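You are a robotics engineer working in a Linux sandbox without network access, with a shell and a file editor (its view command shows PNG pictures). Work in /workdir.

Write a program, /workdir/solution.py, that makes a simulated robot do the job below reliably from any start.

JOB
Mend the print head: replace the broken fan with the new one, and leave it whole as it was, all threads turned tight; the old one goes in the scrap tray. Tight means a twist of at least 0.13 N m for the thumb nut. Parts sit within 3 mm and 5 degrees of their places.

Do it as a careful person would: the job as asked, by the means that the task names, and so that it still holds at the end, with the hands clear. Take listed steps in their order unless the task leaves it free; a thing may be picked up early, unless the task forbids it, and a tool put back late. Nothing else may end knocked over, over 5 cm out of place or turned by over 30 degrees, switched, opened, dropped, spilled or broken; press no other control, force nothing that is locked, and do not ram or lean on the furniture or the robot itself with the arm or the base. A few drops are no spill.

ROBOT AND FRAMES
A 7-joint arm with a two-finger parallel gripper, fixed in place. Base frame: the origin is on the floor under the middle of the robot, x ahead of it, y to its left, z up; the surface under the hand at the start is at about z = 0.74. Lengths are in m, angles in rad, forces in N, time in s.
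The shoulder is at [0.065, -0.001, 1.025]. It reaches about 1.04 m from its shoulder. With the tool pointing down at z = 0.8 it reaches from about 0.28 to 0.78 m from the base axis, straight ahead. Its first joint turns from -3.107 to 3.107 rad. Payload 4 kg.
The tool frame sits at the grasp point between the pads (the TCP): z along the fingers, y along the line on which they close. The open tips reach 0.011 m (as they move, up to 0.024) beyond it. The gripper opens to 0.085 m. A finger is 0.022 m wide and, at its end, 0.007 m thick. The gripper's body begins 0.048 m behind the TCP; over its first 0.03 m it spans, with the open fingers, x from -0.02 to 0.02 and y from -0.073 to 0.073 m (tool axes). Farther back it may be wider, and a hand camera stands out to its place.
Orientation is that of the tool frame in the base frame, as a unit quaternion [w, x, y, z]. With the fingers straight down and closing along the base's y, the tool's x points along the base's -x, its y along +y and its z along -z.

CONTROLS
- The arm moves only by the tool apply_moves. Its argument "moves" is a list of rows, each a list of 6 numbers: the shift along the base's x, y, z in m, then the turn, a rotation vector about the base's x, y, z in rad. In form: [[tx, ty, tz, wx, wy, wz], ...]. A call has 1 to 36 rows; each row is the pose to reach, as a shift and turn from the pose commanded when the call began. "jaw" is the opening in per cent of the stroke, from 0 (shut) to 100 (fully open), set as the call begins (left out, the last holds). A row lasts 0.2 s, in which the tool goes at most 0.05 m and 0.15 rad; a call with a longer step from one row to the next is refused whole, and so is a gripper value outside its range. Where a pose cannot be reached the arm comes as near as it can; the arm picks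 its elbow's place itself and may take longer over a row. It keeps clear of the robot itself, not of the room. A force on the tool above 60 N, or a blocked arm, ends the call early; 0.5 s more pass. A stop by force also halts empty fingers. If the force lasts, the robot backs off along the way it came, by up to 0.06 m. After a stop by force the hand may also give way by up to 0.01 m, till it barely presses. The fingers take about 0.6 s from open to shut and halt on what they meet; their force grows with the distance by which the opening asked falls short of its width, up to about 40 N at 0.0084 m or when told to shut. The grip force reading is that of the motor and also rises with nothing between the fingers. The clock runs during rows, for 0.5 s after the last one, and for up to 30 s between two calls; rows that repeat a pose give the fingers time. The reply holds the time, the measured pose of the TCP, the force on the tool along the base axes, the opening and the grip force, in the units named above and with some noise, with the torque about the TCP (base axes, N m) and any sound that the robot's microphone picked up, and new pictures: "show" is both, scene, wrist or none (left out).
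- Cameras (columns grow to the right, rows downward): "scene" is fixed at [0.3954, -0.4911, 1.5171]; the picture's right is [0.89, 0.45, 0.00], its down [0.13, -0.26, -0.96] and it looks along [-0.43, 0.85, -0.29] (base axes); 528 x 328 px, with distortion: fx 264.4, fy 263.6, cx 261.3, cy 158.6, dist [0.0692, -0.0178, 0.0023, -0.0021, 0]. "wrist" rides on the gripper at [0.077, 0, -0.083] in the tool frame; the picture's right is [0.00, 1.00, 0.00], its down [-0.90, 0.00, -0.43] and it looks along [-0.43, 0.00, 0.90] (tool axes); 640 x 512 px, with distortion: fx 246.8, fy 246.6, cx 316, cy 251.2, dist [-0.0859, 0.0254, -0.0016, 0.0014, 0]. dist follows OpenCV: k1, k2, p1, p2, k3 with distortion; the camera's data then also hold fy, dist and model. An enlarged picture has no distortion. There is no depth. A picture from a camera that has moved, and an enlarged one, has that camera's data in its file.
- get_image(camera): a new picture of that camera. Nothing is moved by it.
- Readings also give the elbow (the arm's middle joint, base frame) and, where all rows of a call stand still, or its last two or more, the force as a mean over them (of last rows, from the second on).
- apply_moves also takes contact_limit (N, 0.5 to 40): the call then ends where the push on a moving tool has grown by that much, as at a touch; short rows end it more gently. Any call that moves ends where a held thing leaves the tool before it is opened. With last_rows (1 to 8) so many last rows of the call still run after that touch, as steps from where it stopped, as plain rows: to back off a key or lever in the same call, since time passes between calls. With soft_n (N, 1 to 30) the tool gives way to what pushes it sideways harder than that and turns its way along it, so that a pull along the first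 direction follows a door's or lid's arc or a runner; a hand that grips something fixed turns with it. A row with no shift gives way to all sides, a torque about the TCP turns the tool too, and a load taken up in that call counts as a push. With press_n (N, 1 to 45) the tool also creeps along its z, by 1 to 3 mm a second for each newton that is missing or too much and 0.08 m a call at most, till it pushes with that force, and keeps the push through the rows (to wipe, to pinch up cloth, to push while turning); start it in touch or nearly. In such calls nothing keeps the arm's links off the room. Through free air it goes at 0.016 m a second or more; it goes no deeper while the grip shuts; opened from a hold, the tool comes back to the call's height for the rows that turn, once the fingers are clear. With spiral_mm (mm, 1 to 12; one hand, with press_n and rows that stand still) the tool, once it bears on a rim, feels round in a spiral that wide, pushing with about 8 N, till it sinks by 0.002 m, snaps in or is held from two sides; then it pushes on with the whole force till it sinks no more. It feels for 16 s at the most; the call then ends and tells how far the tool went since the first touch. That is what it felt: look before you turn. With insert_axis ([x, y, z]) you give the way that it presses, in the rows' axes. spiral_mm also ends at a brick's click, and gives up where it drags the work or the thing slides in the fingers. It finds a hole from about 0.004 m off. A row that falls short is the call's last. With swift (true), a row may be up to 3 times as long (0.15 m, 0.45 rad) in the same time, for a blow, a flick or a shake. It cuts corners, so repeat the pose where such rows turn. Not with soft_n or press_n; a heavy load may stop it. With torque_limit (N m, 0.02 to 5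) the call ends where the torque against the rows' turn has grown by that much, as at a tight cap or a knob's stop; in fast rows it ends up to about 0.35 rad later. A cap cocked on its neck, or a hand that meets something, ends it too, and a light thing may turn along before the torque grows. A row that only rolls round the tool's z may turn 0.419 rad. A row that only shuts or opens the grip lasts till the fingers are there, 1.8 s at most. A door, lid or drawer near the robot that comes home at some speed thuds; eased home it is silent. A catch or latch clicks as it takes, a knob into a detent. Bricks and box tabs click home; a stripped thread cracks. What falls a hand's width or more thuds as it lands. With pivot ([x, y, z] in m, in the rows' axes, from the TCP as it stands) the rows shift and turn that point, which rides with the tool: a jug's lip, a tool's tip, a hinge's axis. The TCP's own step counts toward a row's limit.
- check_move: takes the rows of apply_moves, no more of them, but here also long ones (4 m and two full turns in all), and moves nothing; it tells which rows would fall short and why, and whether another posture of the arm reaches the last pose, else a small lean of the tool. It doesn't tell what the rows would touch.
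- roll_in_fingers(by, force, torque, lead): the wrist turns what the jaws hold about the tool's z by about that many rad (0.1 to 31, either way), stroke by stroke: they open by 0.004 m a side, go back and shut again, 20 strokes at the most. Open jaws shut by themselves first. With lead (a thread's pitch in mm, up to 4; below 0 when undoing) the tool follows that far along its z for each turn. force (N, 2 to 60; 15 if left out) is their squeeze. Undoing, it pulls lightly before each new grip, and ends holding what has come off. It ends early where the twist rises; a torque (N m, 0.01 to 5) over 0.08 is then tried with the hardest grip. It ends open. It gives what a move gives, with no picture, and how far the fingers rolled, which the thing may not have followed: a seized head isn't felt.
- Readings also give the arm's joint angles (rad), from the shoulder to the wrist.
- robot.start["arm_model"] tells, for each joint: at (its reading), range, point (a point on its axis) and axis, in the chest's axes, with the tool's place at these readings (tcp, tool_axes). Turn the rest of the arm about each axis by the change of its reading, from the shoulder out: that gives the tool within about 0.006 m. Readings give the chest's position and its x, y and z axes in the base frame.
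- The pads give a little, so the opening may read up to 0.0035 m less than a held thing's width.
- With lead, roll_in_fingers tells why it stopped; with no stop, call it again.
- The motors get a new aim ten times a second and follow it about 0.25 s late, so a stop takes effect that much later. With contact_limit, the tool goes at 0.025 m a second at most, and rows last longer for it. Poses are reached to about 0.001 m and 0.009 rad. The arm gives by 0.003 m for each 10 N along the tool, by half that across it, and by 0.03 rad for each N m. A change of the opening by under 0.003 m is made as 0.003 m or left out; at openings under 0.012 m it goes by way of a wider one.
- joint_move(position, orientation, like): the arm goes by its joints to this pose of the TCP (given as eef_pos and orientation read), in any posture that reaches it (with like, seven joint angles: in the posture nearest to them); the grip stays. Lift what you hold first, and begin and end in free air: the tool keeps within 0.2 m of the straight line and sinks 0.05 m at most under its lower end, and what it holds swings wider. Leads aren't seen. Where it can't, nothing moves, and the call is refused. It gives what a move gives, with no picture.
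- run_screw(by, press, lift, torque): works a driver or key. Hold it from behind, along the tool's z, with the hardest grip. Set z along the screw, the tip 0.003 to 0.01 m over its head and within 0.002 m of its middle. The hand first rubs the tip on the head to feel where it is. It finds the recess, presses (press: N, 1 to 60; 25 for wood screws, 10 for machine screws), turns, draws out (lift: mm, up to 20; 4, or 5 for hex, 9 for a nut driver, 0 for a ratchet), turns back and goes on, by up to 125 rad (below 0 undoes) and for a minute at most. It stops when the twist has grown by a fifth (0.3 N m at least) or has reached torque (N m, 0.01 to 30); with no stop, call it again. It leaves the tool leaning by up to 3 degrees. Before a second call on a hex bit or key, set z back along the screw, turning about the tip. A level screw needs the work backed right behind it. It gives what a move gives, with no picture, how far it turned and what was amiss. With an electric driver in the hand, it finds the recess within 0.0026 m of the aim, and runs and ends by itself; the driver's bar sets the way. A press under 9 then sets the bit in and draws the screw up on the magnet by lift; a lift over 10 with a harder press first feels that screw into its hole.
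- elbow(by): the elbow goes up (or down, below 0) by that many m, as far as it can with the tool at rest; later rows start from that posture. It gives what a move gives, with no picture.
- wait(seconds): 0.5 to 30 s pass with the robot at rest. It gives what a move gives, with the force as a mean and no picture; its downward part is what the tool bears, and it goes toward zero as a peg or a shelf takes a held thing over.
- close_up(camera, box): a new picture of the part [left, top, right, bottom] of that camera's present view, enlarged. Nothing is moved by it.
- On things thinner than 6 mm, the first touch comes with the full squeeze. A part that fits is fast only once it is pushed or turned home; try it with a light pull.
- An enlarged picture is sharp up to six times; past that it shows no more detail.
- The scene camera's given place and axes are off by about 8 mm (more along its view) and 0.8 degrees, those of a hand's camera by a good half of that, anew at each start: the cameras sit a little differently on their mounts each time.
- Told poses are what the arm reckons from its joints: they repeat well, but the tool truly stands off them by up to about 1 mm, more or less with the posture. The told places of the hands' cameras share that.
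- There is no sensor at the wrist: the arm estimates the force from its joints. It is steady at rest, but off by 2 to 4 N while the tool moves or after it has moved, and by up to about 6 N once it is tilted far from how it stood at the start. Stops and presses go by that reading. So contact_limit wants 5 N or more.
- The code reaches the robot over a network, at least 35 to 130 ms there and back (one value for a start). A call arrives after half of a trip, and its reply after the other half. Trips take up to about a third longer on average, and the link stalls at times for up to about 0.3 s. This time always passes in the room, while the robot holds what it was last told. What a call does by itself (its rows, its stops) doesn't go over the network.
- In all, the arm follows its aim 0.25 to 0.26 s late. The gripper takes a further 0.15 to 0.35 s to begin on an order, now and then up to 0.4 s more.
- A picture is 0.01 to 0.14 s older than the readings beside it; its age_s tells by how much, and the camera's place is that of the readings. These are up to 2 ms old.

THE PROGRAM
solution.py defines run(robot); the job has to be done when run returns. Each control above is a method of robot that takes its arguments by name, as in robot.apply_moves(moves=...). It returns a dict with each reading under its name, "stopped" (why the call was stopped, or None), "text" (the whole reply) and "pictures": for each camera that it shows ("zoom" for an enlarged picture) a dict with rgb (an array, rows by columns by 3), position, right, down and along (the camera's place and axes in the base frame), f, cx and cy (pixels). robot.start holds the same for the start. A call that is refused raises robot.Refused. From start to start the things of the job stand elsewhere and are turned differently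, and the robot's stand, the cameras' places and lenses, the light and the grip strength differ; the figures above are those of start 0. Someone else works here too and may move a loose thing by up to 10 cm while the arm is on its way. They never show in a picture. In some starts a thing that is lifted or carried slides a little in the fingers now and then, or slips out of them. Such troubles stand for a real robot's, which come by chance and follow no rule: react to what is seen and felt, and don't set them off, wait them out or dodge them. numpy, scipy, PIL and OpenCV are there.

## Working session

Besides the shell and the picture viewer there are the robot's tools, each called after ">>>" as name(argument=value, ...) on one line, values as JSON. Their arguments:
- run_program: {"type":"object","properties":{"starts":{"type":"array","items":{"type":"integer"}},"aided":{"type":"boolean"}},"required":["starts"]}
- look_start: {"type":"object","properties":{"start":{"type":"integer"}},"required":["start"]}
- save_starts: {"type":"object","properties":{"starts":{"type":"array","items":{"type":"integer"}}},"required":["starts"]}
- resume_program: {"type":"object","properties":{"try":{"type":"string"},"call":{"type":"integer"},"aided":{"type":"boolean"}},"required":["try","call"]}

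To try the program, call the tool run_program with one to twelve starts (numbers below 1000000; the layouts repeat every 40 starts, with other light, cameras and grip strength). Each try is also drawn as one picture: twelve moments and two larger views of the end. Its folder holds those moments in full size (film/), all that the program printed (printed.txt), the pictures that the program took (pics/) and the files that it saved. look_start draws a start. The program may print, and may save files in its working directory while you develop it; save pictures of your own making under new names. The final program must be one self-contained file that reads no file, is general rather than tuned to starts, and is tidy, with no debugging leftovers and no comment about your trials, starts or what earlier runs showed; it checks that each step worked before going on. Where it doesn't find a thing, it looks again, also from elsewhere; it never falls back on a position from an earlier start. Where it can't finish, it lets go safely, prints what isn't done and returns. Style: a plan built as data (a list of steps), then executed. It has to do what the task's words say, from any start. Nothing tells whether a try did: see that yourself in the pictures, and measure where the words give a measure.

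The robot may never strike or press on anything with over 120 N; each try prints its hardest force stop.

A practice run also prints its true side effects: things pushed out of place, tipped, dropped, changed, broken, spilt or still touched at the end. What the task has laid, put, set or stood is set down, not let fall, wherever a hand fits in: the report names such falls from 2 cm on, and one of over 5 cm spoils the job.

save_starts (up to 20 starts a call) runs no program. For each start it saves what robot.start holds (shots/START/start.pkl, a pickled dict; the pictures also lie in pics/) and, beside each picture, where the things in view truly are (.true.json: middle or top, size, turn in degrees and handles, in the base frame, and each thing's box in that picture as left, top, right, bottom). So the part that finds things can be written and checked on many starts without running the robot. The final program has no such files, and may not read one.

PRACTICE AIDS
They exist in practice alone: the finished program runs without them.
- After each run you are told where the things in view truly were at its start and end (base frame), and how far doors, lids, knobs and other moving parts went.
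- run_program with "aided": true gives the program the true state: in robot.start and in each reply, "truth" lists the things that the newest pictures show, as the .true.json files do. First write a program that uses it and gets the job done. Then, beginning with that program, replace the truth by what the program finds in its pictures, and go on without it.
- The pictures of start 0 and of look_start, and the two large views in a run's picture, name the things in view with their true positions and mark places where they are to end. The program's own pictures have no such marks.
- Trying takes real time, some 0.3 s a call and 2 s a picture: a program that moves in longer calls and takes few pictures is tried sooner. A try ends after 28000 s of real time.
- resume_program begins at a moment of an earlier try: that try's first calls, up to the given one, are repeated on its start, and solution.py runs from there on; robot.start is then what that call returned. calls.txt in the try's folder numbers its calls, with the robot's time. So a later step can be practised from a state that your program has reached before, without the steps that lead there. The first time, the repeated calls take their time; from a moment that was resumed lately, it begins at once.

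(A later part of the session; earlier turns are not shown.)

View /workdir/pics/a.png

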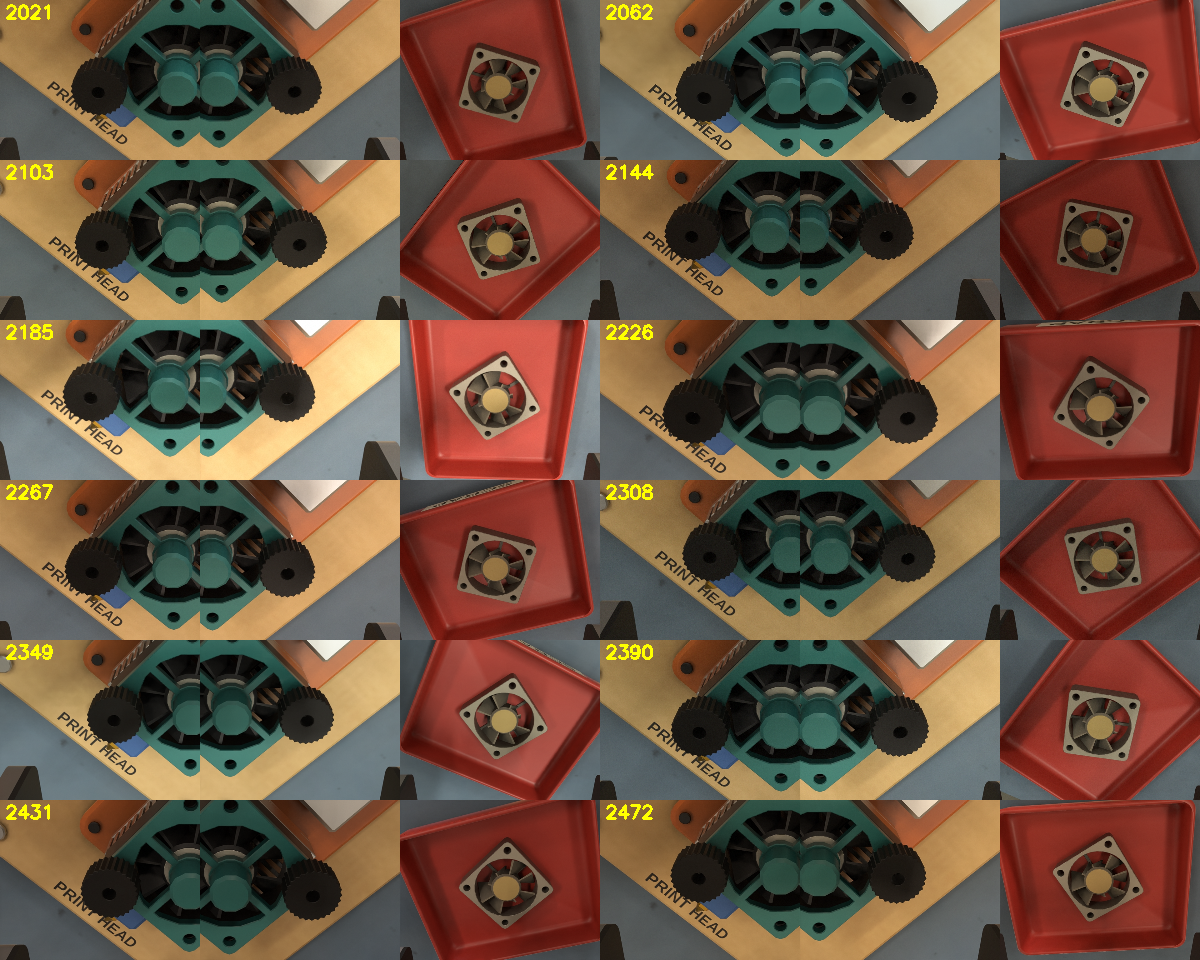

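>>> run_program(starts=[3033,3074,3115,3156,3197,3238,3279,3320,3361,3402,3443,3449])

```text
start 3033: the program ran to its end; ended at 971 s after 553 calls; force stops 0; side effects: none; picture: runs/062_start3033/film.png
truly, at the start (base frame, m): new fan middle [0.363, 0.53, 0.747], turned -114.0 degrees; fan guard middle [0.445, 0.389, 0.807], turned -45.0 degrees; thumb nut middle [0.417, 0.389, 0.809], turned -45.0 degrees; thumb nut middle [0.474, 0.389, 0.809], turned -45.0 degrees; broken fan middle [0.445, 0.389, 0.791], turned -45.0 degrees; scrap tray top [0.205, 0.757, 0.744], turned -45.0 degrees
truly, at the end (base frame, m): new fan middle [0.446, 0.389, 0.791], turned -135.0 degrees; fan guard middle [0.446, 0.388, 0.807], turned -45.0 degrees; thumb nut middle [0.417, 0.389, 0.809], turned -139.0 degrees; thumb nut middle [0.474, 0.389, 0.809], turned -105.0 degrees; broken fan middle [0.204, 0.758, 0.751], turned 41.0 degrees; scrap tray top [0.205, 0.757, 0.744], turned -45.0 degrees
screw on the rear thumb nut: the rear nut does not catch the thread
The print head is mended.

start 3074: the program ran to its end; ended at 997 s after 526 calls; force stops 0; side effects: none; picture: runs/062_start3074/film.png
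truly, at the start (base frame, m): new fan middle [0.313, 0.56, 0.747], turned 139.0 degrees; fan guard middle [0.516, 0.389, 0.807], turned -45.0 degrees; thumb nut middle [0.488, 0.389, 0.809], turned -45.0 degrees; thumb nut middle [0.544, 0.389, 0.809], turned -45.0 degrees; broken fan middle [0.516, 0.389, 0.791], turned -45.0 degrees; scrap tray top [0.194, 0.673, 0.744], turned 169.0 degrees
truly, at the end (base frame, m): new fan middle [0.516, 0.39, 0.791], turned 135.0 degrees; fan guard middle [0.517, 0.389, 0.807], turned -45.0 degrees; thumb nut middle [0.488, 0.389, 0.809], turned -39.0 degrees; thumb nut middle [0.544, 0.389, 0.809], turned -37.0 degrees; broken fan middle [0.195, 0.672, 0.751], turned -44.0 degrees; scrap tray top [0.194, 0.673, 0.744], turned 169.0 degrees
The print head is mended.

start 3115: the program ran to its end; ended at 936 s after 487 calls; force stops 0; side effects: none; picture: runs/062_start3115/film.png
truly, at the start (base frame, m): new fan middle [0.316, 0.616, 0.747], turned -135.0 degrees; fan guard middle [0.587, 0.318, 0.807], turned -45.0 degrees; thumb nut middle [0.558, 0.318, 0.809], turned -45.0 degrees; thumb nut middle [0.615, 0.318, 0.809], turned -45.0 degrees; broken fan middle [0.587, 0.318, 0.791], turned -45.0 degrees; scrap tray top [0.44, 0.402, 0.744], turned 105.0 degrees; scrap tray middle [0.44, 0.402, 0.754], turned 105.0 degrees
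truly, at the end (base frame, m): new fan middle [0.587, 0.318, 0.791], turned -135.0 degrees; fan guard middle [0.587, 0.318, 0.807], turned -46.0 degrees; thumb nut middle [0.558, 0.318, 0.809], turned 72.0 degrees; thumb nut middle [0.615, 0.318, 0.809], turned -43.0 degrees; broken fan middle [0.439, 0.403, 0.751], turned -45.0 degrees; scrap tray top [0.44, 0.402, 0.744], turned 105.0 degrees; scrap tray middle [0.44, 0.402, 0.754], turned 105.0 degrees; print head leaflet middle [0.61, 0.674, 0.873], turned -58.0 degrees
The print head is mended.

start 3156: the program ran to its end; ended at 1056 s after 646 calls; force stops 0; side effects: none; picture: runs/062_start3156/film.png
truly, at the start (base frame, m): new fan middle [0.484, 0.482, 0.747], turned -174.0 degrees; fan guard middle [0.658, 0.318, 0.807], turned -45.0 degrees; thumb nut middle [0.629, 0.318, 0.809], turned -45.0 degrees; thumb nut middle [0.686, 0.318, 0.809], turned -45.0 degrees; broken fan middle [0.658, 0.318, 0.791], turned -45.0 degrees; scrap tray top [0.315, 0.558, 0.744], turned -59.0 degrees
truly, at the end (base frame, m): new fan middle [0.657, 0.318, 0.791], turned -135.0 degrees; fan guard middle [0.657, 0.319, 0.807], turned -45.0 degrees; thumb nut middle [0.629, 0.318, 0.809], turned -48.0 degrees; thumb nut middle [0.686, 0.318, 0.809], turned -134.0 degrees; broken fan middle [0.314, 0.558, 0.751], turned -28.0 degrees; scrap tray top [0.315, 0.558, 0.744], turned -59.0 degrees; print head leaflet middle [0.632, 0.651, 0.873], turned -49.0 degrees; scrap tray middle [0.315, 0.558, 0.754], turned -59.0 degrees
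The print head is mended.

start 3197: the program ran to its end; ended at 978 s after 563 calls; force stops 0; side effects: none; picture: runs/062_start3197/film.png
truly, at the start (base frame, m): new fan middle [0.299, 0.625, 0.747], turned 55.0 degrees; fan guard middle [0.551, 0.424, 0.807], turned -45.0 degrees; thumb nut middle [0.523, 0.424, 0.809], turned -45.0 degrees; thumb nut middle [0.58, 0.424, 0.809], turned -45.0 degrees; broken fan middle [0.551, 0.424, 0.791], turned -45.0 degrees
truly, at the end (base frame, m): new fan middle [0.552, 0.425, 0.791], turned 135.0 degrees; fan guard middle [0.552, 0.424, 0.807], turned -45.0 degrees; thumb nut middle [0.523, 0.424, 0.809], turned -133.0 degrees; thumb nut middle [0.58, 0.424, 0.809], turned -133.0 degrees; broken fan middle [0.213, 0.721, 0.751], turned -11.0 degrees; print head leaflet middle [0.686, 0.709, 0.873], turned -37.0 degrees
The print head is mended.

start 3238: the program ran to its end; ended at 1018 s after 589 calls; force stops 0; side effects: none; picture: runs/062_start3238/film.png
truly, at the start (base frame, m): new fan middle [0.465, 0.563, 0.747], turned 151.0 degrees; fan guard middle [0.587, 0.389, 0.807], turned -45.0 degrees; thumb nut middle [0.559, 0.389, 0.809], turned -45.0 degrees; thumb nut middle [0.615, 0.389, 0.809], turned -45.0 degrees; broken fan middle [0.587, 0.389, 0.791], turned -45.0 degrees; scrap tray top [0.31, 0.676, 0.744], turned -35.0 degrees; scrap tray middle [0.31, 0.676, 0.754], turned -35.0 degrees
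truly, at the end (base frame, m): new fan middle [0.587, 0.389, 0.791], turned 135.0 degrees; fan guard middle [0.587, 0.388, 0.807], turned -45.0 degrees; thumb nut middle [0.559, 0.389, 0.809], turned -87.0 degrees; thumb nut middle [0.615, 0.389, 0.809], turned -79.0 degrees; broken fan middle [0.309, 0.676, 0.751], turned -62.0 degrees; scrap tray top [0.31, 0.676, 0.744], turned -36.0 degrees; print head leaflet middle [0.704, 0.676, 0.873], turned -54.0 degrees
The print head is mended.

start 3279: the program ran to its end; ended at 1016 s after 568 calls; force stops 0; side effects: none; picture: runs/062_start3279/film.png
truly, at the start (base frame, m): new fan middle [0.304, 0.533, 0.747], turned 175.0 degrees; fan guard middle [0.445, 0.389, 0.807], turned -45.0 degrees; thumb nut middle [0.417, 0.389, 0.809], turned -45.0 degrees; thumb nut middle [0.474, 0.389, 0.809], turned -45.0 degrees; broken fan middle [0.445, 0.389, 0.791], turned -45.0 degrees; scrap tray top [0.142, 0.65, 0.744], turned -2.0 degrees; scrap tray middle [0.142, 0.65, 0.754], turned -2.0 degrees
truly, at the end (base frame, m): new fan middle [0.445, 0.389, 0.791], turned 135.0 degrees; fan guard middle [0.446, 0.389, 0.807], turned -45.0 degrees; thumb nut middle [0.417, 0.389, 0.809], turned -133.0 degrees; thumb nut middle [0.474, 0.389, 0.809], turned -139.0 degrees; broken fan middle [0.142, 0.65, 0.751], turned -148.0 degrees; scrap tray top [0.142, 0.65, 0.744], turned -2.0 degrees; print head leaflet middle [0.554, 0.643, 0.873], turned -52.0 degrees
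take off the front thumb nut: stopped in row 7: the held thing left the tool; the commanded pose is now the measured one
The print head is mended.

start 3320: the program ran to its end; ended at 971 s after 505 calls; force stops 0; side effects: none; picture: runs/062_start3320/film.png
truly, at the start (base frame, m): new fan middle [0.258, 0.414, 0.747], turned -24.0 degrees; fan guard middle [0.41, 0.354, 0.807], turned -45.0 degrees; thumb nut middle [0.382, 0.354, 0.809], turned -45.0 degrees; thumb nut middle [0.438, 0.354, 0.809], turned -45.0 degrees; broken fan middle [0.41, 0.354, 0.791], turned -45.0 degrees; scrap tray top [0.195, 0.61, 0.744], turned -85.0 degrees; scrap tray middle [0.195, 0.61, 0.754], turned -85.0 degrees; print head leaflet middle [0.528, 0.615, 0.873], turned -33.0 degrees
truly, at the end (base frame, m): new fan middle [0.411, 0.354, 0.791], turned -45.0 degrees; fan guard middle [0.411, 0.354, 0.807], turned -45.0 degrees; thumb nut middle [0.382, 0.354, 0.809], turned -37.0 degrees; thumb nut middle [0.438, 0.354, 0.809], turned -106.0 degrees; broken fan middle [0.197, 0.61, 0.751], turned -114.0 degrees; scrap tray top [0.195, 0.61, 0.744], turned -85.0 degrees; print head leaflet middle [0.528, 0.615, 0.873], turned -33.0 degrees; scrap tray middle [0.195, 0.61, 0.754], turned -85.0 degrees
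The print head is mended.

start 3361: the program ran to its end; ended at 1019 s after 583 calls; force stops 0; side effects: none; picture: runs/062_start3361/film.png
truly, at the start (base frame, m): new fan middle [0.287, 0.683, 0.747], turned 49.0 degrees; fan guard middle [0.587, 0.389, 0.807], turned -45.0 degrees; thumb nut middle [0.558, 0.389, 0.809], turned -45.0 degrees; thumb nut middle [0.615, 0.389, 0.809], turned -45.0 degrees; broken fan middle [0.587, 0.389, 0.791], turned -45.0 degrees; scrap tray top [0.397, 0.603, 0.744], turned 46.0 degrees
truly, at the end (base frame, m): new fan middle [0.587, 0.39, 0.791], turned 45.0 degrees; fan guard middle [0.587, 0.388, 0.807], turned -45.0 degrees; thumb nut middle [0.558, 0.389, 0.809], turned -34.0 degrees; thumb nut middle [0.615, 0.389, 0.809], turned -22.0 degrees; broken fan middle [0.396, 0.602, 0.751], turned 76.0 degrees; scrap tray top [0.397, 0.603, 0.744], turned 46.0 degrees; scrap tray middle [0.397, 0.603, 0.754], turned 46.0 degrees; print head leaflet middle [0.592, 0.75, 0.873], turned -32.0 degrees
The print head is mended.

start 3402: the program ran to its end; ended at 916 s after 492 calls; force stops 0; side effects: none; picture: runs/062_start3402/film.png
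truly, at the start (base frame, m): new fan middle [0.068, 0.623, 0.747], turned 37.0 degrees; fan guard middle [0.445, 0.389, 0.807], turned -45.0 degrees; thumb nut middle [0.417, 0.389, 0.809], turned -45.0 degrees; thumb nut middle [0.474, 0.389, 0.809], turned -45.0 degrees; broken fan middle [0.445, 0.389, 0.791], turned -45.0 degrees; scrap tray top [0.27, 0.571, 0.744], turned 58.0 degrees
truly, at the end (base frame, m): new fan middle [0.446, 0.389, 0.791], turned 45.0 degrees; fan guard middle [0.446, 0.389, 0.807], turned -45.0 degrees; thumb nut middle [0.417, 0.389, 0.809], turned -162.0 degrees; thumb nut middle [0.474, 0.389, 0.809], turned -28.0 degrees; broken fan middle [0.271, 0.572, 0.751], turned 24.0 degrees; scrap tray top [0.27, 0.571, 0.744], turned 58.0 degrees; scrap tray middle [0.27, 0.571, 0.754], turned 58.0 degrees; print head leaflet middle [0.46, 0.758, 0.873], turned -41.0 degrees
The print head is mended.

start 3443: the program ran to its end; ended at 966 s after 536 calls; force stops 0; side effects: none; picture: runs/062_start3443/film.png
truly, at the start (base frame, m): new fan middle [0.349, 0.444, 0.747], turned 157.0 degrees; fan guard middle [0.622, 0.283, 0.807], turned -45.0 degrees; thumb nut middle [0.594, 0.283, 0.809], turned -45.0 degrees; thumb nut middle [0.651, 0.283, 0.809], turned -45.0 degrees; broken fan middle [0.622, 0.283, 0.791], turned -45.0 degrees; scrap tray top [0.449, 0.544, 0.744], turned 9.0 degrees; scrap tray middle [0.449, 0.544, 0.754], turned 9.0 degrees
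truly, at the end (base frame, m): new fan middle [0.623, 0.283, 0.791], turned 135.0 degrees; fan guard middle [0.622, 0.283, 0.807], turned -46.0 degrees; thumb nut middle [0.594, 0.283, 0.809], turned -109.0 degrees; thumb nut middle [0.651, 0.283, 0.809], turned -140.0 degrees; broken fan middle [0.45, 0.544, 0.751], turned -28.0 degrees; scrap tray top [0.449, 0.544, 0.744], turned 9.0 degrees; scrap tray middle [0.449, 0.544, 0.754], turned 9.0 degrees; print head leaflet middle [0.675, 0.637, 0.873], turned -51.0 degrees
The print head is mended.

start 3449: the program ran to its end; ended at 963 s after 513 calls; force stops 0; side effects: none; picture: runs/062_start3449/film.png
truly, at the start (base frame, m): new fan middle [0.469, 0.317, 0.747], turned 90.0 degrees; fan guard middle [0.54, -0.09, 0.807], turned -90.0 degrees; thumb nut middle [0.52, -0.07, 0.809], turned -90.0 degrees; thumb nut middle [0.56, -0.11, 0.809], turned -90.0 degrees; broken fan middle [0.54, -0.09, 0.791], turned -90.0 degrees; scrap tray top [0.617, 0.156, 0.744], turned -165.0 degrees; scrap tray middle [0.617, 0.156, 0.754], turned -165.0 degrees
truly, at the end (base frame, m): new fan middle [0.541, -0.09, 0.791], turned 90.0 degrees; fan guard middle [0.54, -0.091, 0.807], turned -90.0 degrees; thumb nut middle [0.52, -0.07, 0.809], turned -73.0 degrees; thumb nut middle [0.56, -0.11, 0.809], turned -76.0 degrees; broken fan middle [0.617, 0.156, 0.751], turned 167.0 degrees; scrap tray top [0.617, 0.156, 0.744], turned -165.0 degrees; scrap tray middle [0.617, 0.156, 0.754], turned -165.0 degrees; print head leaflet middle [0.826, 0.137, 0.873], turned -85.0 degrees
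The print head is mended.
```

```bash
cd /workdir && python3 - <<'E'
import cv2,glob,numpy as np
ims=[]
for d in sorted(glob.glob('runs/062_*')):
    f=sorted(glob.glob(d+'/pics/*_zoom.png'))
    i=np.hstack([cv2.resize(cv2.imread(f[k]),(160,128)) for k in (-2,-1,-3)]); cv2.putText(i,d[-4:],(5,18),0,0.6,(0,255,255),2); ims.append(i)
cv2.imwrite('pics/a.png',np.vstack([np.hstack(ims[k:k+2]) for k in range(0,12,2)]))
E
md5sum solution.py runs/062_start3449/solution.py; tail -22 solution.py
```

```text
af7b9f822019894114730dcab606f6be  solution.py
af7b9f822019894114730dcab606f6be  runs/062_start3449/solution.py
            if attempt:
                job.recover()
            return step.action(job, *step.arguments)
        except (Trouble, job.robot.Refused) as trouble:
            print(f"{step.what}: {trouble}")
    raise Failure("every attempt failed")


def run(robot):
    job = Job(robot)
    for index, step in enumerate(PLAN):
        try:
            perform(job, step)
        except Failure as failure:
            print(f"Stopped: {failure}.")
            print("Not done: " + "; ".join(left.what for left in PLAN[index:]) + ".")
            try:
                job.give_up()
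            except (Trouble, Failure, robot.Refused) as trouble:
                print(f"The hand could not be cleared: {trouble}.")
            return
    print("The print head is mended.")
```

View /workdir/pics/a.png

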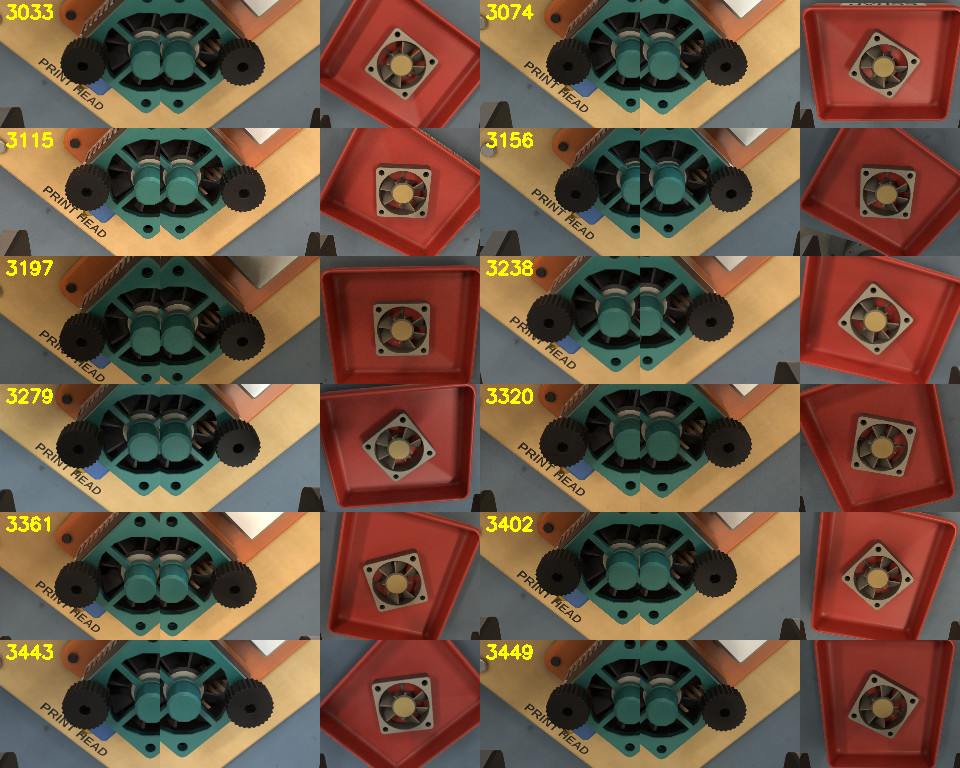

